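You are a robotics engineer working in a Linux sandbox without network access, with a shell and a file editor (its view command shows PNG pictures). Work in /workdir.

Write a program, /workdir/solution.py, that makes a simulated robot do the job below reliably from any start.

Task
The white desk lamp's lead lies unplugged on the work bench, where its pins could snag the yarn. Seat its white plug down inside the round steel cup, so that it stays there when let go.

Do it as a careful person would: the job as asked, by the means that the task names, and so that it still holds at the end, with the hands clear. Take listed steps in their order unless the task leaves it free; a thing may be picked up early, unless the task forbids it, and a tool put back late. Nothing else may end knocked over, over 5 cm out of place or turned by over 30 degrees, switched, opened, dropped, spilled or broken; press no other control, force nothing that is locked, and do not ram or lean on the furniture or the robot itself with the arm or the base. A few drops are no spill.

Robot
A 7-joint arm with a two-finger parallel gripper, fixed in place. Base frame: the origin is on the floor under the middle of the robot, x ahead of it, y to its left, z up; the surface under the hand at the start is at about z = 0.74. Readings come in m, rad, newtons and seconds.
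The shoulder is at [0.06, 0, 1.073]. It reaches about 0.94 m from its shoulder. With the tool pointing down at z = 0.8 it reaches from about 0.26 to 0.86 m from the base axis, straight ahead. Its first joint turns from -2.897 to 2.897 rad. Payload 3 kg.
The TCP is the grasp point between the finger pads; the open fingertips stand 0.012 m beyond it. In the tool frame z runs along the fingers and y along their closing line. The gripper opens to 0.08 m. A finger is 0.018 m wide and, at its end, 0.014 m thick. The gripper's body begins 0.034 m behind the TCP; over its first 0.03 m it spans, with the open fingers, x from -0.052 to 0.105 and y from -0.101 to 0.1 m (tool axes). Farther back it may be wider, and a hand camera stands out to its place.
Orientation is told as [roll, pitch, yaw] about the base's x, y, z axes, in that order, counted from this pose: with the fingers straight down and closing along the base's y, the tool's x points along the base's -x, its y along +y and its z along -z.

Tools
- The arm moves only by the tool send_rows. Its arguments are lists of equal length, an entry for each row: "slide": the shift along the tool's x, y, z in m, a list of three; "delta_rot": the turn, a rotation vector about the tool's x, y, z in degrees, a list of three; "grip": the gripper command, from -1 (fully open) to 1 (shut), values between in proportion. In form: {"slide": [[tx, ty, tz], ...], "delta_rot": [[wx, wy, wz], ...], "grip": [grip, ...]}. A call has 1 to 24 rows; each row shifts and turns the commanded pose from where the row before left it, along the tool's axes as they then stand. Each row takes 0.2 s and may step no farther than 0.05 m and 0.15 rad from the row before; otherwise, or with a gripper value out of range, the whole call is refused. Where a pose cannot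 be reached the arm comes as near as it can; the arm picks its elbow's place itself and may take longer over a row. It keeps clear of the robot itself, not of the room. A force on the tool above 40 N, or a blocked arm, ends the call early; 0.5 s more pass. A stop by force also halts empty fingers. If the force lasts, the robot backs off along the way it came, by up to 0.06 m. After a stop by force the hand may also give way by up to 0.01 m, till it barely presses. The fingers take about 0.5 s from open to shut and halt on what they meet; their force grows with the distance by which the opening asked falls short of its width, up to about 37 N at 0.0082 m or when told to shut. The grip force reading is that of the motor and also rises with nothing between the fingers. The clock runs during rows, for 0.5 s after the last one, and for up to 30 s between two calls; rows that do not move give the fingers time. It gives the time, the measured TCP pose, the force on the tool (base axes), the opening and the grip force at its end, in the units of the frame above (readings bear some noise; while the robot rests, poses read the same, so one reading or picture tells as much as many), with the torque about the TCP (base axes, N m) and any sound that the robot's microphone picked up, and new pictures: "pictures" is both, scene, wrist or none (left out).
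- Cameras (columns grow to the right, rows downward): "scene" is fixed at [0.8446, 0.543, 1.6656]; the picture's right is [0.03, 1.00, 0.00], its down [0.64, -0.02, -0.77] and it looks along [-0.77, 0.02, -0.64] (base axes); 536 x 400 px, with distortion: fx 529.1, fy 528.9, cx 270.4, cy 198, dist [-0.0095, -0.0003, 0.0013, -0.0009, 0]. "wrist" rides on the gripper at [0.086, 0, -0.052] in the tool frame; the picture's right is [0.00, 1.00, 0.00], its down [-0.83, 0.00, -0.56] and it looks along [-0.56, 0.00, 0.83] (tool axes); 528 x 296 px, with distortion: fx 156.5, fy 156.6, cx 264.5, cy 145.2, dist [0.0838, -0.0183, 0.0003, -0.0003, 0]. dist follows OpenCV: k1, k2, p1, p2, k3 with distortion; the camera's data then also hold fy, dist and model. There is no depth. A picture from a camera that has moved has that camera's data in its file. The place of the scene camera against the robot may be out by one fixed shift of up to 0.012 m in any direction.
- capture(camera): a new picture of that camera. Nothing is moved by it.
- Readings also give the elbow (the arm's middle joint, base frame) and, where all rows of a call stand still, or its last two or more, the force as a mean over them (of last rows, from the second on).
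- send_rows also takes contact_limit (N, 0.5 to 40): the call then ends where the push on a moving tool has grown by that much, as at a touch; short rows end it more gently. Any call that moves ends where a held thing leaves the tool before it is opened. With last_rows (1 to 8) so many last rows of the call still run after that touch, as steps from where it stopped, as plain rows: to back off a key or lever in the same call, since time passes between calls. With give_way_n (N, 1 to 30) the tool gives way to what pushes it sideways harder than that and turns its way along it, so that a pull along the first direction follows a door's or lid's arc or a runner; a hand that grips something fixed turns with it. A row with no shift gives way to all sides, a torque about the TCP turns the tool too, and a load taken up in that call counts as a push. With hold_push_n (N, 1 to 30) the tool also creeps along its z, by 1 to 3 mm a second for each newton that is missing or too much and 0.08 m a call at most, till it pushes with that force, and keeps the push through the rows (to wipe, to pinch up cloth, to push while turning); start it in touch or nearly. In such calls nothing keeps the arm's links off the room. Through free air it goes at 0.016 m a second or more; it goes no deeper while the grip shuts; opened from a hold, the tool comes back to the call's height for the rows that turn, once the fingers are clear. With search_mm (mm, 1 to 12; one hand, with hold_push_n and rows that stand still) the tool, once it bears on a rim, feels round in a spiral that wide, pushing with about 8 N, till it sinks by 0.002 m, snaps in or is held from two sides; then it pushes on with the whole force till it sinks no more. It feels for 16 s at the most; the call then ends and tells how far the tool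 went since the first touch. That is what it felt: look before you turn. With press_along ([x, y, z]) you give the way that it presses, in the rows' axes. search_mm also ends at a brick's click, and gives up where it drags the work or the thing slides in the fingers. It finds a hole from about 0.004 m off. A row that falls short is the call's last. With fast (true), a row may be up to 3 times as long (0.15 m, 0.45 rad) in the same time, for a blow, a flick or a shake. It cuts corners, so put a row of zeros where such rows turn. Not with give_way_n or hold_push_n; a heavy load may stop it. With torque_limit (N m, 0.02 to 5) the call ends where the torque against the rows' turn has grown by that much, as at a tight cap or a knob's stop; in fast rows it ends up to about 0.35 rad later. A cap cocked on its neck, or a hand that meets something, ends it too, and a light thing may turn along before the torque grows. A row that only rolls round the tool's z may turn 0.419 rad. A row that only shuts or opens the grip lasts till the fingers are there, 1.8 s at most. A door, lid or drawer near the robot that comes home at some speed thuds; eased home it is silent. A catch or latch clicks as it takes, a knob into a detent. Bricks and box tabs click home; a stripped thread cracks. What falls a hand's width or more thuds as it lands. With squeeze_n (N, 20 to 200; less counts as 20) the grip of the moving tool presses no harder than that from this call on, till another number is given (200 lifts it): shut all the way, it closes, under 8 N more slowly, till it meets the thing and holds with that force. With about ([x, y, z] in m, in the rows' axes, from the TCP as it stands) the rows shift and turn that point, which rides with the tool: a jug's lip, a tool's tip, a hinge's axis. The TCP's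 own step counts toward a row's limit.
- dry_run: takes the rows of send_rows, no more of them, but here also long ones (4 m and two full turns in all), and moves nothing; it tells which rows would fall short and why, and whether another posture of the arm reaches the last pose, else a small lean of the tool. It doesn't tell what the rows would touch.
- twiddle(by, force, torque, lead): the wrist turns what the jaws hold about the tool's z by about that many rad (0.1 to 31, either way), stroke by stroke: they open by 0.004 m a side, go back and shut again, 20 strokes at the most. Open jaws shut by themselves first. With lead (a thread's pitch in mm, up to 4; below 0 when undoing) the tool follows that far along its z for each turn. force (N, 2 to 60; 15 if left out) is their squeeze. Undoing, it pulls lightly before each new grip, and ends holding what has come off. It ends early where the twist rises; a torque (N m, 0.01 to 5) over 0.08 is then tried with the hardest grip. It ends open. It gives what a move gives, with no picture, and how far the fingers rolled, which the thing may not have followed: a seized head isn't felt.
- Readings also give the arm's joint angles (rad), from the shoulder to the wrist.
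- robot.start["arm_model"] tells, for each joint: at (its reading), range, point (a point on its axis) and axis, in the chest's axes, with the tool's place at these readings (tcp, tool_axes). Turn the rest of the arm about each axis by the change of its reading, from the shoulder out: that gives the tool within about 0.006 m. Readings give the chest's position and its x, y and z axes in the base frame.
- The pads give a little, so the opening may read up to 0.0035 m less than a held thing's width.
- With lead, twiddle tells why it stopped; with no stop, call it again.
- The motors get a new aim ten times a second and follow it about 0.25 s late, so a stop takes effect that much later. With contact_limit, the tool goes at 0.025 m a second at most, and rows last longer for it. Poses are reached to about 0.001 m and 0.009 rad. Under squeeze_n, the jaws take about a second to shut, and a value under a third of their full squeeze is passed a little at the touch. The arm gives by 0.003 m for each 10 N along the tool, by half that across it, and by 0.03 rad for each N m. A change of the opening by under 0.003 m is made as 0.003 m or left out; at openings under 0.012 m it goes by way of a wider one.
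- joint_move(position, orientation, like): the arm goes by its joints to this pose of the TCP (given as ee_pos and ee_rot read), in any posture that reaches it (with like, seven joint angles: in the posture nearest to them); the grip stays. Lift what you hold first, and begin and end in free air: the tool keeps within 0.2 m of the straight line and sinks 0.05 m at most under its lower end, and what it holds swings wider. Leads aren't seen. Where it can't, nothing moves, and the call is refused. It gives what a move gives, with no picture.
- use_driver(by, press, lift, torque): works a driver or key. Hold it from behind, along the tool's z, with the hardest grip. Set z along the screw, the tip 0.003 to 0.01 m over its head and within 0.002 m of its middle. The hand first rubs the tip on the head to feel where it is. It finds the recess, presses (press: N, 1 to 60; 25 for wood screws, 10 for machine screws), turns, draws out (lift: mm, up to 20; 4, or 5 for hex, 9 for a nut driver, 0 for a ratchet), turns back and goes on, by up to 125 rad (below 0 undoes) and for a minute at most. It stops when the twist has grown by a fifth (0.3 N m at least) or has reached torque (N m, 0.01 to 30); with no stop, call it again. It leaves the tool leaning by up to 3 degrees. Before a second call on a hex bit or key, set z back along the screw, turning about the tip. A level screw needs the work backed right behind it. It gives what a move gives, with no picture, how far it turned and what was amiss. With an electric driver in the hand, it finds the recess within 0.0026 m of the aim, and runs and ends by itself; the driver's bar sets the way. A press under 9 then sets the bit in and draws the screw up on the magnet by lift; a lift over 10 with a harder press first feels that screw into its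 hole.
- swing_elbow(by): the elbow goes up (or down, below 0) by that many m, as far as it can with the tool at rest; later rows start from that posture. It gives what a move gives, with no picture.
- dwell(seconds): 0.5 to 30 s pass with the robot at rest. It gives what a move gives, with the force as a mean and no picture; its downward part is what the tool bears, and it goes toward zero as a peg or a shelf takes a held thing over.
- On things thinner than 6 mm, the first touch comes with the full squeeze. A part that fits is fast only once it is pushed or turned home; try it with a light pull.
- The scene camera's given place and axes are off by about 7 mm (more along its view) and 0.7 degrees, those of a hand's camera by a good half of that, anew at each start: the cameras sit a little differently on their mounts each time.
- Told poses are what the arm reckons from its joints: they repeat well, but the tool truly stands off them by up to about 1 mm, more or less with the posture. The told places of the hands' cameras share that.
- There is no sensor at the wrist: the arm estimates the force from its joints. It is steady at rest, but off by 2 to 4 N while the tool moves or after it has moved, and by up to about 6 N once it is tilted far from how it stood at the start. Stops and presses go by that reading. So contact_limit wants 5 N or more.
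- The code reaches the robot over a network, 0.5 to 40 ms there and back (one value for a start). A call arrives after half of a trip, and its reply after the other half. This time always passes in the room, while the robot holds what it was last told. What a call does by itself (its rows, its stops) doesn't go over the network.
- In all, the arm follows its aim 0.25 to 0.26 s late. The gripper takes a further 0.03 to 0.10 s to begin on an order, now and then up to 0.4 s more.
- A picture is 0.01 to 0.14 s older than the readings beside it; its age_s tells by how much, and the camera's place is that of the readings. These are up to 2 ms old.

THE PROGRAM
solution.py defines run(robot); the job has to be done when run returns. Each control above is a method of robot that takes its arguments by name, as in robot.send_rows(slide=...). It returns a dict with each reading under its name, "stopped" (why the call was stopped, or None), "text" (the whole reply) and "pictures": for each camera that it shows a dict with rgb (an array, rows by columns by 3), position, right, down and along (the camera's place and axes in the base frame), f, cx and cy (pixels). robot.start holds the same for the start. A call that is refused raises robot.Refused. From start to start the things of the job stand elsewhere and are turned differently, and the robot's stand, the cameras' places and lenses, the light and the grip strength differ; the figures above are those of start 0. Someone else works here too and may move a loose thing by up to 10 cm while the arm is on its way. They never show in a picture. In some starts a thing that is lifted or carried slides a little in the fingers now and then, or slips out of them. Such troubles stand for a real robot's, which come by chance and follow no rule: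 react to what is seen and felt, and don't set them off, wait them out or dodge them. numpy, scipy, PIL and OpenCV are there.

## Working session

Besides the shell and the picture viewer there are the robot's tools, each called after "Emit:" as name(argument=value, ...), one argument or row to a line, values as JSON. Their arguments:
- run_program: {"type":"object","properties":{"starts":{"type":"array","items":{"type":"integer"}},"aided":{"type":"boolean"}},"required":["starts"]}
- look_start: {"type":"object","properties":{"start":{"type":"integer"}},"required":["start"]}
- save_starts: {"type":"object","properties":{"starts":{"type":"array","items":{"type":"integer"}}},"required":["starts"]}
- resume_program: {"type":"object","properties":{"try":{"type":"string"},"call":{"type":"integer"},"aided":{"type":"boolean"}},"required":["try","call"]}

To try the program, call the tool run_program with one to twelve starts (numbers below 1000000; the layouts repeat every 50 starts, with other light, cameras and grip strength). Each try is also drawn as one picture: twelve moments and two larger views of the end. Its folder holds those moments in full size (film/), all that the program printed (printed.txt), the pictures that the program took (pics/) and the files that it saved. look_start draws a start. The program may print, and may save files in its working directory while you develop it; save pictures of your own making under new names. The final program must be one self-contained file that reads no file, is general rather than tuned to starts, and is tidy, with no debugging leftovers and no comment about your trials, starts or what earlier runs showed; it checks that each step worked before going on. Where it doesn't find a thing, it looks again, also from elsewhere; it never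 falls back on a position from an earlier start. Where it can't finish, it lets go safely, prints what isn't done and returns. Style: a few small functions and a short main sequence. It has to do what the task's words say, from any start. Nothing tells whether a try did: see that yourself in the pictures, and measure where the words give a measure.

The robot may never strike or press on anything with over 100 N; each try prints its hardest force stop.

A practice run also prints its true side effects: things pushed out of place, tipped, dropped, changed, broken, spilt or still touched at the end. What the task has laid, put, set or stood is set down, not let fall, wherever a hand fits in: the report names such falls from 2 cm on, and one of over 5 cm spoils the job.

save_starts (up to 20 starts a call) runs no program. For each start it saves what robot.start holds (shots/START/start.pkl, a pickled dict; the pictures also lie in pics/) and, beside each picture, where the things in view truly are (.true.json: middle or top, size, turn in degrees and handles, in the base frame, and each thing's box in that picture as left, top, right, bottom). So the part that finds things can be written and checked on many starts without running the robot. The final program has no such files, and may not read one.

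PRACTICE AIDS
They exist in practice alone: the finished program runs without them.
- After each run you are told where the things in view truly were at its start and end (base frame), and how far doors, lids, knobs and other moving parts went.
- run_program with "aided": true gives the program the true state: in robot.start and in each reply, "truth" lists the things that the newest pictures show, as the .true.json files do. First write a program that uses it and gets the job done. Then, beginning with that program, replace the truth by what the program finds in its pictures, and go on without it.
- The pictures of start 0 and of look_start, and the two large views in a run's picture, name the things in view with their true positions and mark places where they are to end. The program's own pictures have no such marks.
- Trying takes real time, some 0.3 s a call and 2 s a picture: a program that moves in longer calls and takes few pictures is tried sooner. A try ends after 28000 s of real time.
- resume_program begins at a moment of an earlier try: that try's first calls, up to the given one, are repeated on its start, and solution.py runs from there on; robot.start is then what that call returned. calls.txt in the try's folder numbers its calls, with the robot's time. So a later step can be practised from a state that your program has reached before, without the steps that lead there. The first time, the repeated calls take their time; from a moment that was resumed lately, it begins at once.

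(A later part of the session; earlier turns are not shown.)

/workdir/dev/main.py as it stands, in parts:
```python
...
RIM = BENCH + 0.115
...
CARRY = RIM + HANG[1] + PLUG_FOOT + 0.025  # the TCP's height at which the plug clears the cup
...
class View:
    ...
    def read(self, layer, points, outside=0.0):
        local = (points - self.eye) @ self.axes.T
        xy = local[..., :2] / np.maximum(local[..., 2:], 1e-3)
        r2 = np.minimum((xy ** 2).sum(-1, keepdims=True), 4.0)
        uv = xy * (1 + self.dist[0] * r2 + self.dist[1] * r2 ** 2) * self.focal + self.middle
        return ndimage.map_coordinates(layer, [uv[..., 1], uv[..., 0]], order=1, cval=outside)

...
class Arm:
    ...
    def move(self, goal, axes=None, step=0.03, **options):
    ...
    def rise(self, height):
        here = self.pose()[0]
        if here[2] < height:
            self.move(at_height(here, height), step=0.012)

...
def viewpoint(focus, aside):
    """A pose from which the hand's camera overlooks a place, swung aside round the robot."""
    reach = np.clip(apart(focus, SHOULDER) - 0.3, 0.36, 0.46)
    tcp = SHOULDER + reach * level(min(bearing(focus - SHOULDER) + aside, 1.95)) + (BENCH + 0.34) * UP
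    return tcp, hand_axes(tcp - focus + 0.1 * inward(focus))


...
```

```bash
cd /workdir && wc -l dev/main.py && cat dev/main.py
```

```text
642 dev/main.py
"""Seat the desk lamp's plug in the steel cup.

The plug and the fingers do not fit into the cup together, so the hand pinches
the lead just behind the plug and lowers the plug in on it.
"""
from collections import namedtuple
from contextlib import suppress

import cv2
import numpy as np
from scipy import ndimage
from scipy.spatial.transform import Rotation

UP = np.array([0.0, 0.0, 1.0])
FLAT = np.array([1.0, 1.0, 0.0])
DOWN = np.diag([-1.0, 1.0, -1.0])  # the tool's axes at ee_rot = 0

# The robot (m, rad).
SHOULDER = np.array([0.06, 0.0, 0.0])
REACH = 0.92
CAMERA = np.array([0.086, 0.0, -0.052])
FINGERTIP = np.array([[9, 49.4, 9.3], [9, 38.6, 9], [0, 37.9, 7],  # outline of an open black tip, tool frame
                      [-9, 40.6, -5.2], [-9, 49, -5.4], [9, 49.6, -5.6]]) / 1000
ROUND_THE_MAST = [  # postures that bring the forearm from behind the robot's mast to its front
    [2.0, -1.0, 0.9, 2.3, 0.8, 1.6, 1.8], [2.3, -1.2, 0.6, 2.5, 0.6, 1.8, 1.8],
    [2.6, -1.3, 0.3, 2.6, 0.3, 1.85, 1.8], [2.8, -1.4, 0.1, 2.6, 0.1, 1.94, 1.8],
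    [2.6, -1.5, 0, 2.6, 0, 2.04, 1.8], [2.2, -1.5, 0, 2.6, 0, 2.04, 1.5],
    [1.8, -1.5, 0, 2.6, 0, 2.04, 1.0], [1.3, -1.5, 0, 2.6, 0, 2.04, 0.5],
    [1.3, -1.0, 0, 2.6, 0, 1.54, 0], [1.3, -0.4, 0, 2.3, 0, 1.24, 0]]
LEAN = -0.21  # keeps the wrist clear of the lamp's shade
OPEN = 0.08

# The things (m).
BENCH = 0.74
RIM = BENCH + 0.115
MOUTH = 0.033  # the cup's inner radius
HOLD_AT = 0.094  # along the lead, from the middle of the plug
HANG = (0.016, 0.072)  # the held plug's middle: to the camera's side of the TCP, and under it
PLUG_FOOT = 0.029  # from the hanging plug's middle down to its lowest corner
CARRY = RIM + HANG[1] + PLUG_FOOT + 0.025  # the TCP's height at which the plug clears the cup
HAND_ROOM = 0.17  # from the pinch to the cup's middle
PULL = 0.45  # the plug can be taken this far from its place before the lead would tip the lamp
BOW = 0.6  # turn of the hand over the cup, so that slack lead lies in one bow towards the bench's middle

Plug = namedtuple("Plug", "middle hold heading lamp")


class Trouble(Exception):
    """A step did not work."""


# ---------------------------------------------------------------- geometry

def unit(vector):
    return vector / np.linalg.norm(vector, axis=-1, keepdims=True)


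def level(angle):
    return np.stack([np.cos(angle), np.sin(angle), np.zeros_like(angle)], -1)


def bearing(vector):
    return np.arctan2(vector[1], vector[0])


def apart(a, b):
    return np.linalg.norm((a - b) * FLAT, axis=-1)


def at_height(point, height):
    return point * FLAT + height * UP


def inward(point):
    """The level direction from a point to the robot."""
    return unit((SHOULDER - point) * FLAT)


def hand_axes(camera_side, lean=LEAN):
    """The tool's axes with the fingers down and the camera on the given side."""
    x = unit(camera_side * FLAT)
    return np.column_stack([x, np.cross(x, UP), -UP]) @ Rotation.from_rotvec([0, lean, 0]).as_matrix()


def pose_of(reply):
    return np.array(reply["ee_pos"], float), Rotation.from_euler("xyz", reply["ee_rot"]).as_matrix() @ DOWN


def level_grid(middle, reach, pitch, height):
    ticks = np.arange(-reach, reach, pitch)
    return np.stack(np.broadcast_arrays(middle[0] + ticks, middle[1] + ticks[:, None], height), -1)


def rings(radii, count=36):
    return np.multiply.outer(radii, level(np.arange(count) * 2 * np.pi / count)).reshape(-1, 3)


def climb(score, start, spans, rounds):
    """The best point and its score, from ever finer grids along the rows of spans."""
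    steps = np.stack(np.meshgrid(*[np.linspace(-1, 1, 11)] * len(spans)), -1).reshape(-1, len(spans)) @ spans
    for shrink in 3.0 ** np.arange(rounds):
        trials = start + steps / shrink
        scores = score(trials)
        start = trials[np.argmax(scores)]
    return start, scores.max()


# ---------------------------------------------------------------- seeing

class View:
    """A picture whose layers can be read at points of the base frame."""

    def __init__(self, shot, shift=0.0):
        self.eye = np.array(shot["position"], float) + shift
        self.axes = np.array([shot["right"], shot["down"], shot["along"]], float)
        self.focal = np.array([shot["f"], shot["fy"]])
        self.middle = np.array([shot["cx"], shot["cy"]])
        self.dist = shot["dist"]
        red, green, blue = np.log(cv2.GaussianBlur(np.float32(shot["rgb"]), (0, 0), 0.6) + 8).transpose(2, 0, 1)
        self.light, self.warmth, self.tint = (red + green + blue) / 3, red - blue, green - (red + blue) / 2

    def read(self, layer, points, outside=0.0):
        local = (points - self.eye) @ self.axes.T
        xy = local[..., :2] / np.maximum(local[..., 2:], 1e-3)
        r2 = np.minimum((xy ** 2).sum(-1, keepdims=True), 4.0)
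        uv = xy * (1 + self.dist[0] * r2 + self.dist[1] * r2 ** 2) * self.focal + self.middle
        return ndimage.map_coordinates(layer, [uv[..., 1], uv[..., 0]], order=1, cval=outside)

    def wood_and_white(self, near, reach=0.0, shade=0.6):
        """Layers for bare wood and for white plastic (up to shade darker), judged against the bench near a point."""
        points = level_grid(near, max(reach, 0.3), 0.01, BENCH)
        light, warmth, tint = (self.read(layer, points) for layer in (self.light, self.warmth, self.tint))
        bench = (tint > 0.035) & (warmth > 0.4) & (warmth < 1.0) & (light > 4.2)
        light, warmth = (np.median(light[bench]), np.median(warmth[bench])) if bench.sum() > 20 else (4.7, 0.7)
        paler, lighter = warmth - self.warmth, self.light - light
        wood = (abs(paler) < 0.16) & (self.tint > 0.025) & (lighter > -1.0)
        white = np.clip(paler / 0.48, 0, 1) * (paler < 0.85) * np.clip((lighter + shade) / 0.3, 0, 1)
        return np.float32(wood), np.float32(white)


def mount_error(replies):
    """How far the hand's camera sits off its told place (tool frame), from the open fingertips."""
    sides = np.roll(FINGERTIP, -1, 0) - FINGERTIP
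    edge = (FINGERTIP + np.linspace(0.15, 0.85, 5)[:, None, None] * sides).reshape(-1, 3)
    out = unit(np.cross(np.tile(sides, (5, 1)), edge - CAMERA))
    out *= 0.0012 * np.sign(np.sum(out * (edge - FINGERTIP.mean(0)), -1, keepdims=True))
    edge, out = (np.vstack([one, one * [1, -1, 1]]) for one in (edge, out))
    looks = [(View(reply["pictures"]["wrist"]), *pose_of(reply)) for reply in replies]

    def contrast(shifts):
        points = np.stack([edge + out, edge - out])[:, None] - shifts[:, None]
        lights = np.array([view.read(view.light, tcp + points @ axes.T) for view, tcp, axes in looks])
        return np.tanh(lights[:, 0] - lights[:, 1]).mean((0, 2))

    return climb(contrast, np.zeros(3), 0.011 * np.eye(3), 3)[0]


def find_cup(view, near=SHOULDER, reach=REACH):
    """The middle of the cup's rim: a dark disc of the mouth's size over wood. None if it is not seen."""
    def contrast(middles, gap, count):
        inner, outer = (view.read(view.light, middles[:, None] + rings(MOUTH + d, count), np.nan) for d in (-gap, gap))
        return np.nan_to_num(np.tanh(outer - inner) * (inner < np.log(90))).mean(-1)

    wood, _ = view.wood_and_white(near, reach)
    grid = level_grid(near, reach, 0.005, RIM).reshape(-1, 3)
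    rough = contrast(grid, 0.007, 24)
    best, best_score = None, 0.36
    while rough.max() > 0.5:
        peak = grid[np.argmax(rough)]
        rough[apart(grid, peak) < 0.04] = 0
        middle, score = climb(lambda m: contrast(m, 0.002, 60), peak, 0.008 * np.eye(3)[:2], 3)
        on_bench = view.read(wood, at_height(middle, BENCH) + rings([0.05, 0.08, 0.11])).mean()
        if score > best_score and on_bench > 0.25:
            best, best_score = middle, score
    return best


def trace_lead(view, white, plug):
    """Beam search for the thin white line that leaves the plug: its lengths, its points, how clear it is."""
    step = 0.006
    lengths = np.arange(0.022, 0.146, step)
    heading = np.arange(90) * np.pi / 45
    paths, score = (plug + lengths[0] * level(heading))[:, None], np.zeros(len(heading))
    for length in lengths[1:]:
        turns = np.linspace(-0.35, 0.35, 9) * (0.1 if length < 0.036 else 1.0)  # the sleeve is stiff
        parent, turn = np.repeat(np.arange(len(paths)), len(turns)), np.tile(turns, len(paths))
        heading = heading[parent] + turn
        height = BENCH + np.interp(length, [0, 0.035, 0.085], [0.026, 0.017, 0.0035])
        point = at_height(paths[parent, -1] + step * level(heading), height)
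        across = np.multiply.outer([-0.008, -0.0015, 0.0015, 0.008], level(heading + np.pi / 2))
        score = score[parent] + [-0.5, 0.5, 0.5, -0.5] @ view.read(white, point + across) - 0.8 * turn ** 2
        order = np.argsort(-score)
        cells = np.round(np.column_stack([point[:, :2] / 0.0012, heading / 0.1]))[order]
        keep = order[np.sort(np.unique(cells, axis=0, return_index=True)[1])[:300]]
        paths = np.concatenate([paths[parent], point[:, None]], 1)[keep]
        heading, score = heading[keep], score[keep]
    return lengths, paths[0], score[0] / (len(lengths) - 1)


def find_plug(view, near=SHOULDER, reach=REACH, least_score=0.22):
    """The lying plug: a small white block on wood that has a lead. None if it is not seen."""
    wood, white = view.wood_and_white(near, reach)
    pitch = 0.002
    grid = level_grid(near, reach, pitch, BENCH + 0.026)
    thicker_than_lead = cv2.getStructuringElement(cv2.MORPH_ELLIPSE, (13, 13))
    blobs, count = ndimage.label(ndimage.binary_opening(view.read(white, grid) > 0.6, thicker_than_lead))
    best, best_score = None, least_score
    for points in (grid[blobs == label] for label in range(1, count + 1)):
        middle = points.mean(0)
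        bare = view.read(wood, at_height(middle, BENCH + 0.01) + rings([0.045, 0.06])).mean()
        if 0.0007 < len(points) * pitch ** 2 < 0.004 and bare > 0.55:
            lengths, lead, clearness = trace_lead(view, white, middle)
            if clearness * bare ** 2 > best_score:
                k = np.argmin(abs(lengths - HOLD_AT))
                lamp = lead[-1] + 0.2 * unit(lead[-1] - lead[-4])
                best = Plug(middle, lead[k], unit(lead[k - 3] - lead[k + 2]), lamp)
                best_score = clearness * bare ** 2
    return best


def find_hanging_plug(view, tcp, axes):
    """The middle of the plug's body as it hangs under the fingers. None if it is not there."""
    ahead = unit(axes[:, 0] * FLAT)
    expected = tcp + HANG[0] * ahead - HANG[1] * UP
    plane = np.array([axes[:, 1], np.cross(unit(expected - view.eye), axes[:, 1])])
    _, white = view.wood_and_white(tcp, shade=0.85)
    ring = rings(1.0, 48)[:, :2]
    outline = ring / np.linalg.norm(ring / [0.0145, 0.022], 3, axis=1, keepdims=True)

    def fit(poses):
        turned = np.einsum("nij,kj->nki", Rotation.from_rotvec(poses * UP).as_matrix()[:, :2, :2], outline)
        core, inner, outer = (expected + (poses[:, None, :2] + size * turned) @ plane for size in (0.45, 0.85, 1.15))
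        edge = np.tanh(2 * (view.read(view.light, inner) - view.read(view.light, outer)))
        edge = np.maximum(edge, view.read(white, inner) - view.read(white, outer))
        return (edge + view.read(white, core) - 1).mean(-1)

    pose, score = climb(fit, np.array([0.01, 0.0, 0.0]), np.diag([0.025, 0.025, 0.5]), 4)
    ray = expected + pose[:2] @ plane - view.eye
    depth = max((expected - view.eye) @ way / (ray @ way) for way in (ahead, UP))  # it hangs no higher or nearer
    plug = view.eye + depth * ray
    return plug if score > 0.55 and plug[2] > expected[2] - 0.03 else None


def lead_out_of_cup(view, cup):
    """The way the lead leaves the cup. None unless it crosses the rim just once and the mouth is clear."""
    _, white = view.wood_and_white(cup)
    round_rim = view.read(white, cup + rings(MOUTH + np.array([-0.006, 0.0, 0.006]), 72)).reshape(3, -1) > 0.5
    ways = rings(1.0, 72)[ndimage.maximum_filter1d(round_rim, 11, mode="wrap").all(0)]
    mouth_filled = view.read(white, cup + rings([0.008, 0.016, 0.024])).mean() > 0.4
    if mouth_filled or not len(ways) or np.linalg.norm(ways.mean(0)) < 0.8:
        return None
    return unit(ways.mean(0))


def crowds(cup, plug, spare=0.0):
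    """Whether the cup stands where the hand has to be to pinch the lead."""
    return np.minimum(apart(cup, plug.hold), apart(cup, plug.middle) - 0.03) < HAND_ROOM + spare


def free_spot(view, cup, plug, origin):
    """Bare wood near the cup, on the robot's side, where the cup leaves the hand room at the plug."""
    wood, _ = view.wood_and_white(cup)
    spots = level_grid(cup, 0.3, 0.01, BENCH).reshape(-1, 3)
    bare = view.read(wood, spots[:, None] + rings([0.015, 0.035, 0.05], 20)).mean(-1) > 0.95
    spots = spots[bare & ~crowds(spots, plug, 0.02) & (apart(spots, origin) < PULL)]
    if not len(spots):
        raise Trouble("there is no free spot for the cup")
    return at_height(spots[np.argmin(apart(spots, cup) + apart(spots, SHOULDER) * 0.6)], RIM)


# ---------------------------------------------------------------- moving

class Arm:
    """The robot, moved in the base frame. A move that fails raises Trouble."""

    def __init__(self, robot):
        self.robot, self.reply = robot, robot.start
        self.grip, self.mount = -1.0, np.zeros(3)

    def pose(self):
        return pose_of(self.reply)

    def rows(self, slides, turn=(0, 0, 0), **options):
        self.reply = self.robot.send_rows(slide=np.array(slides).tolist(), grip=[self.grip] * len(slides),
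                                          delta_rot=[np.degrees(turn).tolist()] * len(slides), **options)

    def move(self, goal, axes=None, step=0.03, **options):
        here, now = self.pose()
        turn = Rotation.from_matrix(now.T @ (now if axes is None else axes)).as_rotvec()
        count = int(max(np.linalg.norm(goal - here) / step, np.linalg.norm(turn) / 0.12)) + 1
        slides = Rotation.from_rotvec(np.outer(np.arange(count) / count, -turn)).apply(now.T @ (goal - here) / count)
        for first in range(0, count, 24):
            self.rows(slides[first:first + 24], turn / count, **options)
            if self.reply["stopped"]:
                raise Trouble(self.reply["stopped"])
        if np.linalg.norm(self.pose()[0] - goal) > 0.006:
            raise Trouble("the arm does not reach its goal")

    def touch_down(self, height):
        """Creeps straight down to a height, or till something is touched."""
        here, axes = self.pose()
        count = min(24, int((here[2] - height) / 0.0012) + 1)
        if count > 0:
            self.rows([axes.T @ UP * (height - here[2]) / count] * count, contact_limit=6)

    def rise(self, height):
        here = self.pose()[0]
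        if here[2] < height:
            self.move(at_height(here, height), step=0.012)

    def jaws(self, width, **options):
        self.grip = 1 - 2 * width / OPEN
        self.rows([[0, 0, 0]], **options)
        return self.reply["grip_width"]

    def holds_lead(self):
        return self.grip > 0.9 and 0.003 < self.reply["grip_width"] < 0.009

    def look(self, camera="wrist"):
        self.rows([[0, 0, 0]], pictures=camera)
        return View(self.reply["pictures"][camera], self.pose()[1] @ self.mount if camera == "wrist" else 0.0)

    def swing(self, goal, axes, posture):
        self.reply = self.robot.joint_move(position=goal.tolist(), like=[float(angle) for angle in posture],
                                           orientation=Rotation.from_matrix(axes @ DOWN).as_euler("xyz").tolist())
        if self.reply["stopped"]:
            raise Trouble(self.reply["stopped"])

    def pose_at(self, posture):
        model = self.robot.start["arm_model"]
        tcp, axes = np.array(model["tcp"], float), np.array(model["tool_axes"], float).T
        for axis, point, reading, angle in list(zip(model["axis"], model["point"], model["at"], posture))[::-1]:
            turn = Rotation.from_rotvec(unit(np.array(axis, float)) * (angle - reading)).as_matrix()
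            tcp, axes = point + turn @ (tcp - point), turn @ axes
        return tcp + self.robot.start["chest position"], axes


# ---------------------------------------------------------------- the steps

def viewpoint(focus, aside):
    """A pose from which the hand's camera overlooks a place, swung aside round the robot."""
    reach = np.clip(apart(focus, SHOULDER) - 0.3, 0.36, 0.46)
    tcp = SHOULDER + reach * level(min(bearing(focus - SHOULDER) + aside, 1.95)) + (BENCH + 0.34) * UP
    return tcp, hand_axes(tcp - focus + 0.1 * inward(focus))


def rough_place(start):
    """Where to look first: the plug or the cup as the scene camera shows them, else beyond the hand."""
    view, tcp = View(start["pictures"]["scene"]), pose_of(start)[0]
    plug, cup = find_plug(view), find_cup(view)
    if plug:
        return plug.middle
    return tcp - 0.3 * inward(tcp) if cup is None else cup


def get_ready(arm, focus):
    """Brings the arm to the work, round the mast if need be, and calibrates the hand's camera."""
    tcp, axes = viewpoint(focus, 0.0)
    posture = [bearing(tcp - SHOULDER), 0.3, 0, 1.8, 0, 1.05, 0]
    try:
        arm.swing(tcp, axes, posture)
    except arm.robot.Refused:
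        for between in [np.add(arm.reply["joint angles"], [0.9, 0, 0, 0, 0, 0, 0])] + ROUND_THE_MAST:
            with suppress(arm.robot.Refused):
                arm.swing(*arm.pose_at(between), between)
        arm.swing(tcp, axes, posture)
    arm.look()
    arm.mount = mount_error([arm.robot.start, arm.reply])


def survey(arm, focus):
    """Looks from several sides till cup and plug are found; also gives the view that showed the cup."""
    cup = None
    arm.rise(RIM + 0.07)
    for aside in (0.0, -0.4, 0.35, -0.7, 0.15):
        arm.move(*viewpoint(focus, aside))
        view = arm.look()
        if cup is None:
            cup, overview = find_cup(view), view
        if cup is not None:
            plug = find_plug(view, cup, PULL + 0.05, 0.1) or find_plug(arm.look("scene"), cup, PULL + 0.05)
            if plug:
                return cup, plug, overview
            focus = cup
    raise Trouble("the cup is not seen" if cup is None else "the plug is not seen")


def look_at_cup(arm, cup):
    """Finds the cup again from above the place where it was, else from farther off."""
    above = cup + 0.03 * inward(cup) + 0.11 * UP, hand_axes(inward(cup))
    for pose, reach in ((above, 0.14), (viewpoint(cup, 0.0), 0.4), (viewpoint(cup, -0.4), 0.4)):
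        arm.move(*pose)
        found = find_cup(arm.look(), cup, reach)
        if found is not None:
            return found
    raise Trouble("the cup is not seen")


def shift_cup(arm, cup, spot, side):
    """Carries the cup just clear of the bench and sets it down on the spot, the camera on the given side."""
    arm.jaws(OPEN)
    cup = look_at_cup(arm, cup)
    arm.move(cup + 0.012 * side + 0.045 * UP, hand_axes(side))
    cup = find_cup(arm.look(), cup, 0.015)
    if cup is None:
        raise Trouble("the cup has been moved")
    grasp = RIM - 0.015
    try:
        arm.move(at_height(cup, grasp), step=0.005, contact_limit=8)
        if abs(arm.jaws(0, squeeze_n=20) - 0.069) > 0.006:
            raise Trouble("the cup is not in the jaws")
        arm.move(at_height(cup, grasp + 0.004))
        arm.move(at_height(spot, grasp + 0.004), step=0.006)
        arm.touch_down(grasp)
    finally:
        arm.jaws(OPEN, squeeze_n=200)
        arm.move(arm.pose()[0] + 0.075 * side, step=0.008)  # straight up, a fingertip would hook the lead
        arm.rise(RIM + 0.05)
    cup = look_at_cup(arm, spot)
    if apart(cup, spot) > 0.02:
        raise Trouble("the cup did not arrive")
    return cup


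def way_to_lead(plug):
    """Points from the air on the robot's side, under the lamp's shade, down to just over the lead."""
    stages = ((0.085, 0.235), (0.015, 0.125), (0.0, 0.07), (0.0, 0.021))
    return [at_height(plug.hold + back * inward(plug.hold), BENCH + height) for back, height in stages]


def look_at_plug(arm, plug):
    """Finds the plug again from close by, till it is where it was expected; also gives the view."""
    for _ in range(3):
        if plug.heading @ inward(plug.hold) < -0.75:
            raise Trouble("the wrist does not turn as far as the plug points")
        arm.move(way_to_lead(plug)[0] - 0.02 * UP, hand_axes(plug.heading))
        view = arm.look()
        expected, plug = plug, find_plug(view, plug.middle, 0.16)
        if not plug:
            break
        if apart(plug.hold, expected.hold) < 0.02 and plug.heading @ expected.heading > 0.9:
            return plug, view
    raise Trouble("the plug is not seen from close by")


def look_under_hand(arm, cup=None):
    """Finds the hanging plug, and the cup if one is expected; if need be with the hand moved on and turned."""
    tcp, axes = arm.pose()
    facing = bearing(axes[:, 0])
    for ahead, turn in ((0.0, 0.0), (0.025, -0.3), (0.05, 0.3)):
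        if ahead:
            arm.move(at_height(tcp + ahead * level(facing), CARRY), hand_axes(level(facing + turn)), step=0.012)
        view = arm.look()
        if not arm.holds_lead():
            raise Trouble("the lead has slipped out of the jaws")
        plug = find_hanging_plug(view, *arm.pose())
        rim = None if cup is None else find_cup(view, cup, 0.14)
        if plug is not None and (rim is not None or cup is None):
            return plug, rim
    raise Trouble("the plug is not seen under the fingers" if plug is None else "the cup is not seen")


def pick_up(arm, plug):
    """Pinches the lead behind the plug and lifts the plug on it."""
    way = way_to_lead(plug)
    arm.jaws(0.024)
    for point in way[1:]:
        arm.move(point, hand_axes(plug.heading), step=0.015)
    arm.touch_down(BENCH + 0.011)
    arm.jaws(0.014)  # a wide finger may have come to rest on the plug
    arm.touch_down(BENCH + 0.012)
    if arm.pose()[0][2] > BENCH + 0.018:
        raise Trouble("the fingers did not get down beside the lead")
    arm.move(arm.pose()[0] + 0.001 * UP)
    arm.jaws(0)
    if not arm.holds_lead():
        raise Trouble("the lead is not in the jaws")
    for point in way[-2::-1]:
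        arm.move(point, step=0.012)
    look_under_hand(arm)


def aim_plug(arm, cup, nudge):
    """Brings the hanging plug just over the cup's mouth; gives the cup's and the plug's places."""
    for clearance in (0.02, 0.006, 0.004, 0.004, 0.004):
        plug, cup = look_under_hand(arm, cup)
        tcp = arm.pose()[0]
        shift = cup + nudge + (PLUG_FOOT + clearance) * UP - plug
        if apart(shift, 0) > 0.012:
            shift[2] = max(shift[2], CARRY - tcp[2])
        arm.move(tcp + shift, step=0.006)
        if np.linalg.norm(shift) < 0.005 and clearance < 0.005:
            break
    return cup, plug + shift


def lower_plug(arm, cup, plug):
    """Lowers the plug in steps. Gives None once it is inside, or the side on which it catches the rim."""
    start, axes = arm.pose()
    for depth in (0.014, 0.026, 0.038, 0.05):
        arm.move(start - depth * UP, step=0.004)
        view = arm.look()
        rim, body = find_cup(view, cup, 0.04), find_hanging_plug(view, *arm.pose())
        if rim is None:
            return np.zeros(3)
        if apart(rim, cup) > 0.006:
            return unit(rim - cup)
        sideways = 0.0 if body is None else (body - plug) @ axes[:, 1]
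        if abs(sideways) > 0.009:
            return np.sign(sideways) * axes[:, 1]
    arm.move(at_height(start, max(RIM + 0.017, BENCH + 0.053 + start[2] - plug[2])), step=0.004)
    return None


def put_into_cup(arm, cup, lamp):
    """Carries the hanging plug to the cup, lowers it in and lets go; gives the cup's place."""
    facing = level(bearing(cup - lamp) + BOW)
    arm.move(at_height(cup - HANG[0] * facing, CARRY), hand_axes(facing), step=0.012)
    nudge = np.zeros(3)
    for _ in range(5):
        cup, plug = aim_plug(arm, cup, nudge)
        above = arm.pose()[0][2] + 0.012
        caught = lower_plug(arm, cup, plug)
        if caught is None:
            arm.jaws(0.022)
            arm.rise(RIM + 0.07)
            return cup
        nudge -= 0.0035 * caught
        arm.rise(above)
    raise Trouble("the plug keeps catching on the rim")


def lay_down(arm, cup, lamp):
    """Lays the hanging plug on the bench, clear of the cup, with its lead drawn out behind it."""
    spot, axes = arm.pose()
    if apart(spot, cup) < 0.13:
        spot = cup + 0.13 * unit((lamp - cup) * FLAT)
        arm.rise(CARRY)
        arm.move(at_height(spot, CARRY), hand_axes(axes[:, 0], 0.0), step=0.012)
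    arm.move(at_height(spot, BENCH + HANG[1] + PLUG_FOOT), step=0.012)
    arm.move(at_height(spot - 0.08 * unit(axes[:, 0] * FLAT), BENCH + 0.025), step=0.006, contact_limit=10)


def look_into_cup(arm, cup):
    """Gives the cup's place and the way the lead leaves it; that is None unless the plug is inside."""
    arm.rise(RIM + 0.07)
    for side in (inward(cup), unit(inward(cup) - np.cross(UP, inward(cup)))):
        arm.move(cup - 0.04 * side + 0.085 * UP, hand_axes(side, 0.0))
        view = arm.look()
        rim = find_cup(view, cup, 0.14)
        cup = look_at_cup(arm, cup) if rim is None else rim
        way_out = None if rim is None else lead_out_of_cup(view, rim)
        if way_out is not None:
            break
    return cup, way_out


class Job:
    """What is known so far, and the next step that follows from it."""

    def __init__(self, arm):
        self.arm = arm
        self.focus = rough_place(arm.robot.start)
        self.cup = self.home = None  # home: the cup's own place, once it has been stood aside
        self.first = None  # the plug as it lay before it was first taken
        self.way_out = None  # of the lead, while the plug is seen to be in the cup
        self.ready = self.lowered = False
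        self.carries = 0

    def reach_plug(self):
        """Finds the plug from close by, first standing the cup aside if the hand needs its place."""
        for _ in range(3):
            self.cup, plug, overview = survey(self.arm, self.focus)
            self.focus = plug.middle
            if not crowds(self.cup, plug):
                plug, view = look_at_plug(self.arm, plug)
                cup = find_cup(view, plug.hold, HAND_ROOM)
                self.cup = self.cup if cup is None else cup
                if not crowds(self.cup, plug, -0.01):
                    return plug
            self.home = self.cup if self.home is None else self.home
            spot = free_spot(overview, self.cup, plug, (self.first or plug).middle)
            self.cup = shift_cup(self.arm, self.cup, spot, inward(self.cup))
        raise Trouble("the cup stays in the hand's way")

    def seat_plug(self):
        plug = self.reach_plug()
        self.first, self.lowered = self.first or plug, False
        try:
            pick_up(self.arm, plug)
            self.carries += 1
            self.cup = put_into_cup(self.arm, self.cup, self.first.lamp)
            self.lowered = True
        finally:
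            if self.arm.holds_lead():
                with suppress(Trouble):
                    lay_down(self.arm, self.cup, self.first.lamp)
            self.arm.jaws(OPEN)  # wide, or a fingertip would hook the lead
            self.arm.rise(RIM + 0.07)

    def cup_is_aside(self):
        return self.home is not None and apart(self.cup, self.home) > 0.03

    def return_cup(self):
        side = inward(self.cup)
        if self.way_out is not None:  # the fingers keep off the lead
            side = self.way_out * np.copysign(1, self.way_out @ side)
        self.cup = shift_cup(self.arm, self.cup, self.home, side)

    def advance(self):
        """Looks at how things stand and takes the next step; True once none is left."""
        if not self.ready:
            get_ready(self.arm, self.focus)
            self.ready = True
        self.way_out = None
        if self.lowered:
            self.cup, self.way_out = look_into_cup(self.arm, self.cup)
        if self.way_out is None and self.carries < 2:  # more would drag the lamp ever farther
            self.seat_plug()
        elif self.cup_is_aside():
            self.return_cup()
        else:
            return True
        return False


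def run(robot):
    job = Job(Arm(robot))
    for _ in range(7):
        try:
            if job.advance():
                break
        except (Trouble, robot.Refused) as trouble:
            print("Trouble:", trouble)
    with suppress(Trouble, robot.Refused):
        if job.cup_is_aside():
            job.return_cup()
        job.arm.rise(RIM + 0.07)
        job.arm.move(*viewpoint(job.focus, 0.0))
    print("Not done: the plug is not seen to be in the cup." if job.way_out is None else "The plug is in the cup.")
    if job.cup_is_aside():
        print("Not done: the cup is not back in its place.")
```

```bash
cd /workdir && ls runs | tail -20; for n in 101 102 107 115 121; do echo == $n; tail -5 runs/040_start$n/dbg.txt; done
```

```text
038_start27
038_start4
038_start51
038_start9
039_start13
039_start19
039_start22
039_start29
040_start101
040_start102
040_start107
040_start108
040_start110
040_start111
040_start112
040_start115
040_start116
040_start117
040_start120
040_start121
== 101
     find_cup err mm [ 0.8 -1.1]
#21 look_into_cup t=108.0 tcp [-0.0071, 0.7903, 0.9403] plug [0.002, 0.755, 0.79] 79 cup [-0.004  0.752  0.798] 0
     find_cup err mm [ 0.1 -2. ]
     way out 65
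>>> The plug is in the cup.
== 102
     find_cup err mm [0.  0.8]
#21 look_into_cup t=108.7 tcp [0.1552, 0.7677, 0.94] plug [0.154, 0.732, 0.79] 78 cup [0.15  0.727 0.798] 0
     find_cup err mm [-0.7  0.1]
     way out 75
>>> The plug is in the cup.
== 107
     find_hanging_plug err mm [-10.2   4.4  -0.3]
#13 look_into_cup t=55.1 tcp [0.0656, 0.667, 0.9408] plug [0.073, 0.632, 0.788] 82 cup [0.067 0.629 0.798] 0
     find_cup err mm [-1.3 -0.7]
     way out 65
>>> The plug is in the cup.
== 115
     find_cup err mm [1.  0.4]
#21 look_into_cup t=104.0 tcp [0.0022, 0.743, 0.9403] plug [0.01, 0.707, 0.791] 80 cup [0.004 0.703 0.798] 0
     find_cup err mm [0.8 0. ]
     way out 58
>>> The plug is in the cup.
== 121
     find_hanging_plug err mm [-0.9  9.9 -0.7]
#13 look_into_cup t=55.1 tcp [0.3219, 0.5504, 0.9403] plug [0.311, 0.513, 0.787] 85 cup [0.304 0.516 0.798] 0
     find_cup err mm [ 0.5 -0.7]
     way out 12
>>> The plug is in the cup.
```

```bash
cd /workdir && ls runs/040_start108 runs/040_start108/film | head -50; cat tmp/lt.py; cat tmp/ends.py; cat runs/040_start108/dbg.txt | head -60
```

```text
runs/040_start108:
calls.txt
dbg.txt
film
film.png
log.pkl
pics
printed.txt
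solution.py

runs/040_start108/film:
00_0s.png
01_12s.png
02_23s.png
03_28s.png
04_40s.png
05_50s.png
06_62s.png
07_73s.png
08_84s.png
09_89s.png
10_100s.png
11_106s.png
import glob,pickle,numpy as np,sys,re
from multiprocessing import Pool
def one(d):
    try: L=pickle.load(open(d+'/log.pkl','rb'))
    except Exception: return None
    try:
        P=[e['truth']['desk lamp plug'] for e in L if 'desk lamp plug' in e['truth']]
        C=[e['truth']['steel cup']['centre'] for e in L if 'steel cup' in e['truth']]
        A=[e for e in L if e['tag'] in('aim_plug','lower_plug','look_under_hand')]
        if not A: return None
        p=np.array(P[0]['centre']); th=np.radians(round((P[0]['yaw']-2)/45)*45)
        R=np.array([[np.cos(th),np.sin(th)],[-np.sin(th),np.cos(th)]])
        lamps=[e['truth']['desk lamp'] for e in L if 'desk lamp' in e['truth']]
        sw=[e['truth']['desk lamp switch']['centre'] for e in A if 'desk lamp switch' in e['truth']]
        return (int(d.split('start')[1])%50,d[5:],'bench',round(np.degrees(th)),'cup',np.round(R@(np.array(C[0])-p)[:2],2),'hand',np.round(R@(np.array(A[0]['ee_pos'])-p)[:2],2),
          'lamp turn',round((lamps[-1]['yaw']-np.degrees(th)+180)%360-180) if lamps else None,'tilt',max(l.get('tilt',0) for l in lamps) if lamps else None,'sw',np.round(R@(np.array(sw[0])-p)[:2],2) if sw else None, max(s[2] for s in sw) if sw else None)
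    except Exception as x: return (99,d,repr(x))
if __name__=='__main__':
    ds=sorted(glob.glob('runs/0[23]*_start*'))
    for r in sorted([r for r in Pool(8).map(one,ds) if r],key=lambda r:r[:2]): print(*r)
import sys,cv2,glob,pickle,numpy as np
ims=[]
for d in sorted(sum([glob.glob(f'/workdir/runs/{p}_start*') for p in sys.argv[1:]],[])):
    L=pickle.load(open(d+'/log.pkl','rb')); out=[];last=None
    for i,e in enumerate(L):
        if 'steel cup' in e['truth']:
            c=e['truth']['steel cup']; cur=(c['yaw'],c['tilt'])
            if cur!=last: out.append((e['tag'][:9],*cur))
            last=cur
    print(d[14:],out)
    idx=[i for i,e in enumerate(L) if e['tag']=='look_at_cup']
    for i in idx[-2:]:
        im=L[i]['pictures']['wrist']['rgb'][:230,130:400,::-1].copy(); im=cv2.resize(im,None,fx=1.4,fy=1.4); cv2.putText(im,d[14:]+' #%d'%i,(3,16),0,.5,(0,255,0),2); ims.append(im)
while len(ims)%4: ims.append(ims[0]*0)
cv2.imwrite('/workdir/tmp/v.png',np.vstack([np.hstack(ims[i:i+4]) for i in range(0,len(ims),4)]))
#0 start t=0.0 tcp [-0.0575, 0.373, 1.0962] plug [0.11, 0.784, 0.761] 15 cup [0.152 0.613 0.798] 0
     find_plug err mm [-3.5  6.5  5. ]
     find_cup err mm [-0.   6.1]
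#1 get_ready t=4.8 tcp [0.0876, 0.4596, 1.08] plug [0.11, 0.784, 0.761] 15 cup [0.152 0.613 0.798] 0
#2 survey t=6.4 tcp [0.0863, 0.4588, 1.0801] plug [0.11, 0.784, 0.761] 15 cup [0.152 0.613 0.798] 0
     find_cup err mm [ 1.9 -0.3]
     find_plug err mm [2.7 2.8 5. ]
#3 look_at_cup t=10.4 tcp [0.1497, 0.5821, 0.9649] plug [0.11, 0.784, 0.761] 15 cup [0.152 0.613 0.798] 0
     find_cup err mm [ 1.4 -0.7]
#4 shift_cup t=12.2 tcp [0.1519, 0.6007, 0.8995] plug [0.11, 0.784, 0.761] 15 cup [0.152 0.613 0.798] 0
     find_cup err mm [ 1.4 -0.4]
#5 look_at_cup t=29.6 tcp [0.1206, 0.4727, 0.9647] plug [0.11, 0.784, 0.761] 15 cup [0.124 0.503 0.798] 0
     find_cup err mm [ 0.6 -0.7]
#6 survey t=31.6 tcp [0.0908, 0.4585, 1.0796] plug [0.11, 0.784, 0.761] 15 cup [0.124 0.503 0.798] 0
     find_cup err mm [0.5 0. ]
     find_plug err mm [2.3 1.9 5. ]
#7 look_at_plug t=35.2 tcp [0.1419, 0.6567, 0.9552] plug [0.11, 0.784, 0.761] 15 cup [0.124 0.503 0.798] 0
     find_plug err mm [3.1 1.2 5. ]
     find_cup None
    ! touch_down pick_up t 43.6 [0.1501, 0.736, 0.7534] F [-0.3, -0.5, 2.8] w 0.0241 stopped in row 9: the force on the tool changed by as much as was aske 
#8 look_under_hand t=53.8 tcp [0.14, 0.6523, 0.9753] plug [0.118, 0.649, 0.905] 77 cup [0.124 0.503 0.798] 0
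     find_hanging_plug err mm [-4.   7.  -2.9]
#9 look_under_hand t=57.5 tcp [0.1182, 0.5182, 0.9817] plug [0.123, 0.502, 0.911] 86 cup [0.124 0.503 0.798] 0
     find_hanging_plug err mm [-7.2 -1.6 -4.5]
     find_cup err mm [-0.1  0.9]
#10 look_under_hand t=59.3 tcp [0.1265, 0.5212, 0.9786] plug [0.127, 0.503, 0.907] 83 cup [0.124 0.503 0.798] 0
     find_hanging_plug err mm [-7.5 -1.2 -2. ]
     find_cup err mm [-0.1  0.6]
#11 look_under_hand t=61.2 tcp [0.1306, 0.523, 0.9642] plug [0.129, 0.504, 0.893] 81 cup [0.124 0.503 0.798] 0
     find_hanging_plug err mm [-7.5 -1.2 -2.1]
     find_cup err mm [0.4 0.4]
#12 lower_plug t=64.1 tcp [0.1332, 0.5234, 0.9478] plug [0.13, 0.504, 0.877] 80 cup [0.124 0.503 0.798] 0
     find_cup err mm [0.6 0. ]
     find_hanging_plug err mm [-6.9 -1.1 -1.5]
#13 lower_plug t=66.3 tcp [0.1335, 0.5235, 0.9349] plug [0.13, 0.504, 0.865] 79 cup [0.124 0.503 0.798] 0
     find_cup err mm [0.6 0.6]
     find_hanging_plug err mm [-7.5 -1.3 -2.7]
#14 lower_plug t=68.2 tcp [0.1336, 0.5237, 0.9233] plug [0.13, 0.504, 0.853] 79 cup [0.124 0.503 0.798] 0
     find_cup err mm [0.1 0.7]
     find_hanging_plug err mm [-7.3 -1.1 -2. ]
#15 lower_plug t=70.2 tcp [0.1324, 0.523, 0.9118] plug [0.128, 0.504, 0.841] 79 cup [0.124 0.503 0.798] 0
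     find_cup err mm [0.2 0.5]
     find_hanging_plug err mm [-9.1  1.7 -1.2]
#16 look_into_cup t=79.3 tcp [0.1297, 0.5434, 0.9398] plug [0.129, 0.508, 0.789] 84 cup [0.123 0.503 0.798] 0
     find_cup err mm [0.7 0.6]
     way out 80
#17 look_at_cup t=81.9 tcp [0.1192, 0.4739, 0.9646] plug [0.129, 0.508, 0.789] 84 cup [0.123 0.503 0.798] 0
     find_cup err mm [1.6 0. ]
#18 shift_cup t=83.7 tcp [0.1231, 0.4911, 0.8998] plug [0.129, 0.508, 0.789] 84 cup [0.123 0.503 0.798] 0
     find_cup err mm [ 1.4 -0. ]
#19 look_at_cup t=101.7 tcp [0.1501, 0.5827, 0.9654] plug [0.156, 0.618, 0.793] 75 cup [0.153 0.612 0.798] 0
     find_cup err mm [ 1.4 -0.1]
#20 look_into_cup t=103.5 tcp [0.1607, 0.6517, 0.9391] plug [0.156, 0.618, 0.793] 75 cup [0.153 0.612 0.798] 0
     find_cup err mm [0.6 0.5]
     way out 75
>>> The plug is in the cup.
```

View /workdir/start0/pics/000_scene.png

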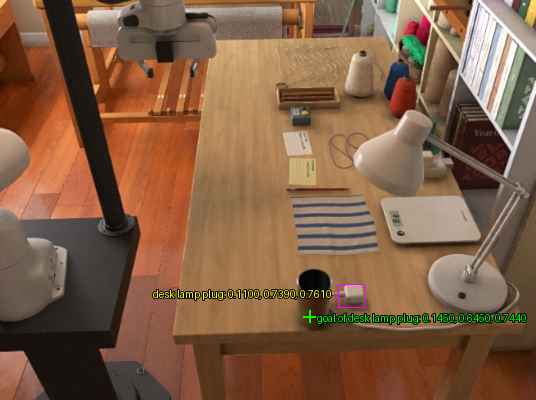

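View /workdir/runs/040_start108/film.png

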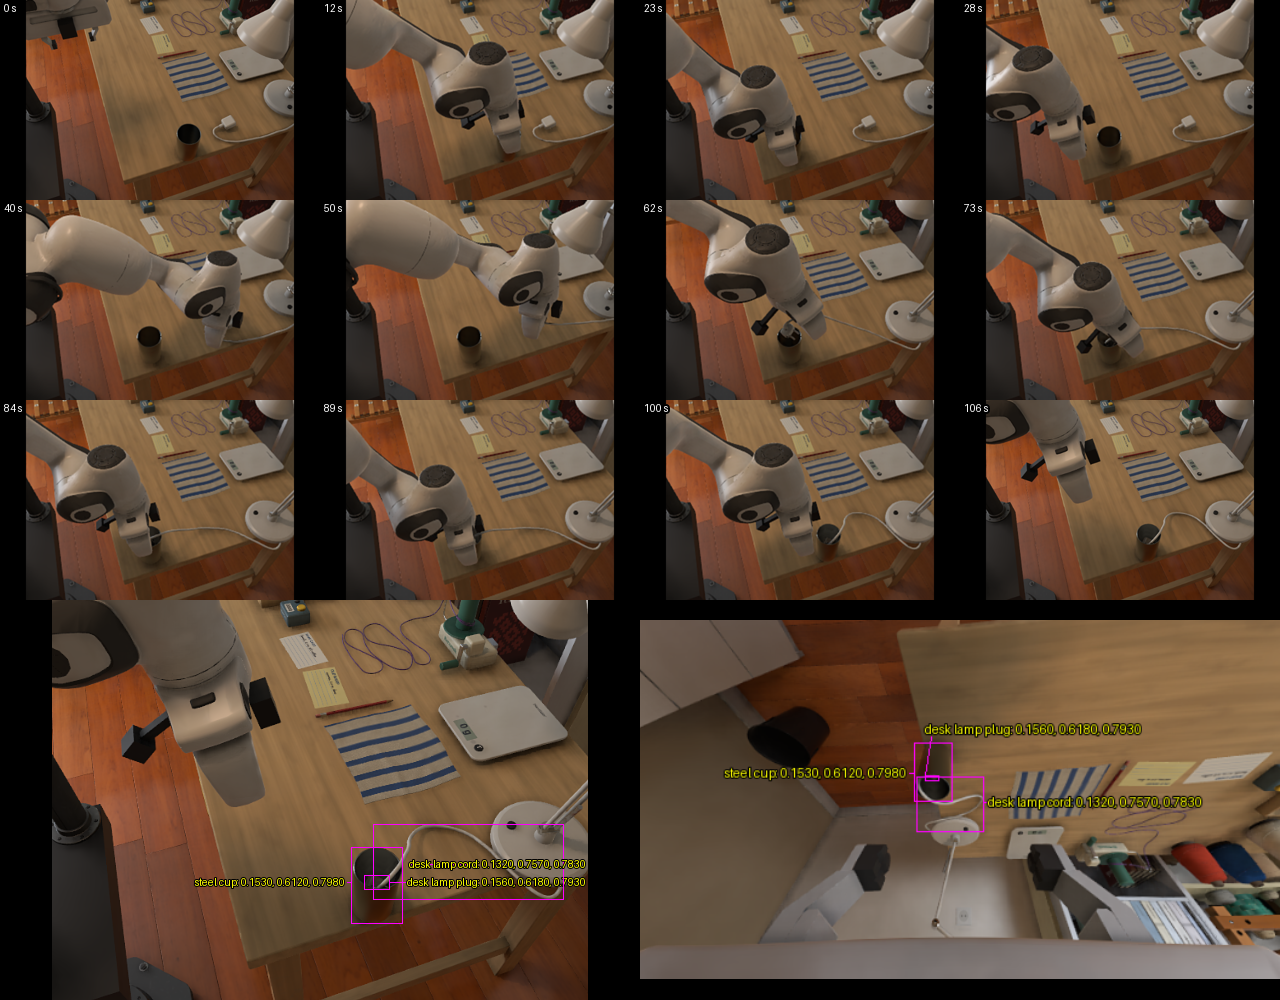

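```bash
cd /workdir && python tmp/lt.py | awk '{print}' | head -130 | cut -c1-170 | awk 'NR%3==0'; ls shots | head -60; cat shots/0/pics/*scene*.true.json 2>/dev/null | head -80
```

```text
0 028_start0 bench 0 cup [ 0.03 -0.09] hand [ 0.02 -0.21] lamp turn -79 tilt 0 sw [0.   0.12] 0.762
0 034_start0 bench 0 cup [ 0.03 -0.09] hand [ 0.01 -0.21] lamp turn -80 tilt 0 sw [-0.01  0.12] 0.762
1 028_start51 bench 0 cup [-0.07 -0.08] hand [-0.07 -0.2 ] lamp turn -84 tilt 0 sw [-0.01  0.12] 0.762
1 038_start51 bench 0 cup [-0.07 -0.08] hand [ 0.03 -0.13] lamp turn -119 tilt 0 sw [0.01 0.16] 0.762
2 033_start52 bench 0 cup [ 0.04 -0.11] hand [ 0.01 -0.21] lamp turn -81 tilt 0 sw [-0.01  0.12] 0.762
3 034_start3 bench 0 cup [-0.05 -0.2 ] hand [-0.06 -0.19] lamp turn -80 tilt 0 sw [-0.01  0.12] 0.762
4 026_start4 bench 0 cup [-0.04 -0.23] hand [-0.03 -0.22] lamp turn -91 tilt 0 sw [-0.01  0.12] 0.762
5 026_start55 bench 0 cup [ 0.01 -0.12] hand [-0.01 -0.2 ] lamp turn -81 tilt 0 sw [0.   0.13] 0.762
5 030_start105 bench 0 cup [ 0.01 -0.12] hand [-0.14 -0.17] lamp turn -88 tilt 0 sw [-0.02  0.11] 0.762
6 034_start6 bench -45 cup [-0.31 -0.19] hand [-0.3  -0.17] lamp turn -139 tilt 0 sw [-0.06  0.1 ] 0.762
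7 023_start7 bench 0 cup [-0.09 -0.2 ] hand [-0.08 -0.19] lamp turn -86 tilt 0 sw [-0.    0.12] 0.762
7 035_start57 bench 0 cup [-0.09 -0.2 ] hand [-0.09 -0.19] lamp turn -90 tilt 0 sw [-0.01  0.12] 0.762
8 028_start58 bench 0 cup [ 0.04 -0.17] hand [ 0.03 -0.27] lamp turn -97 tilt 0 sw [-0.01  0.11] 0.762
9 034_start9 bench -45 cup [-0.19 -0.28] hand [-0.19 -0.26] lamp turn -128 tilt 0 sw [-0.05  0.09] 0.762
11 021_start11 bench -45 cup [-0.24 -0.3 ] hand [-0.23 -0.28] lamp turn 0 tilt 0 sw None None
14 021_start14 bench 0 cup [-0.02 -0.19] hand [-0.01 -0.22] lamp turn -88 tilt 0 sw [-0.01  0.12] 0.762
14 034_start64 bench 0 cup [-0.02 -0.19] hand [-0.02 -0.21] lamp turn -86 tilt 0 sw [-0.    0.12] 0.762
15 030_start65 bench 0 cup [-0.11 -0.08] hand [-0.15 -0.15] lamp turn -91 tilt 0 sw [-0.01  0.12] 0.762
17 021_start17 bench -45 cup [-0.24 -0.33] hand [-0.23 -0.31] lamp turn 0 tilt 0 sw None None
19 039_start19 bench -45 cup [-0.22 -0.27] hand [ 0.02 -0.13] lamp turn -164 tilt 0 sw [0.01 0.16] 0.762
22 026_start22 bench 0 cup [-0.1  -0.33] hand [-0.1  -0.32] lamp turn 0 tilt 0 sw None None
24 025_start24 bench 0 cup [-0.08 -0.34] hand [-0.07 -0.33] lamp turn 0 tilt 0 sw None None
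27 023_start27 bench 0 cup [ 0.01 -0.16] hand [ 0.02 -0.22] lamp turn -84 tilt 0 sw [-0.    0.12] 0.762
27 033_start27 bench 0 cup [ 0.01 -0.16] hand [ 0.01 -0.22] lamp turn -86 tilt 0 sw [-0.01  0.12] 0.762
27 037_start27 bench 0 cup [ 0.01 -0.16] hand [ 0.03 -0.13] lamp turn -138 tilt 0 sw [0.01 0.16] 0.762
29 023_start29 bench 0 cup [-0.05 -0.13] hand [-0.06 -0.19] lamp turn -87 tilt 0 sw [-0.01  0.12] 0.762
29 033_start29 bench 0 cup [-0.05 -0.13] hand [-0.07 -0.19] lamp turn -90 tilt 0 sw [-0.01  0.12] 0.762
0
1
10
100
101
102
104
105
108
11
111
113
114
12
127
13
14
15
16
17
18
19
2
20
21
22
23
24
25
26
27
28
29
3
4
5
50
51
52
53
54
55
56
57
58
59
6
60
61
62
63
64
65
66
67
68
69
7
70
71
{"time_s": 0.0, "things": [{"name": "desk lamp plug", "centre": [0.11, 0.739, 0.761], "size": [0.036, 0.04, 0.043], "yaw": 1.0, "tilt": 4, "foot_top_z": [0.739, 0.784], "box": [338, 284, 364, 307]}, {"name": "steel cup", "top": [0.145, 0.645, 0.744], "size": [0.045, 0.045], "yaw": -174.0}]}
```

```bash
cd /workdir && python - <<'E'
s=open('dev/main.py').read()
s=s.replace("""        else:
            return True
        return False
""","""        else:
            self.arm.rise(CARRY)
            return True
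        return False
""")
s=s.replace("""        job.arm.rise(RIM + 0.07)
        job.arm.move(*viewpoint(job.focus, 0.0))
""","""        job.arm.rise(RIM + 0.07)
""")
open('dev/main.py','w').write(s)
E
cp dev/main.py dev/main_v5.py; cp dev/main.py solution.py; diff dev/main_v4.py solution.py; awk 'length>120' solution.py; python -m pyflakes solution.py 2>&1 | head
```

```text
622a623
>             self.arm.rise(CARRY)
639d639
<         job.arm.move(*viewpoint(job.focus, 0.0))
python3.13: No module named pyflakes
```

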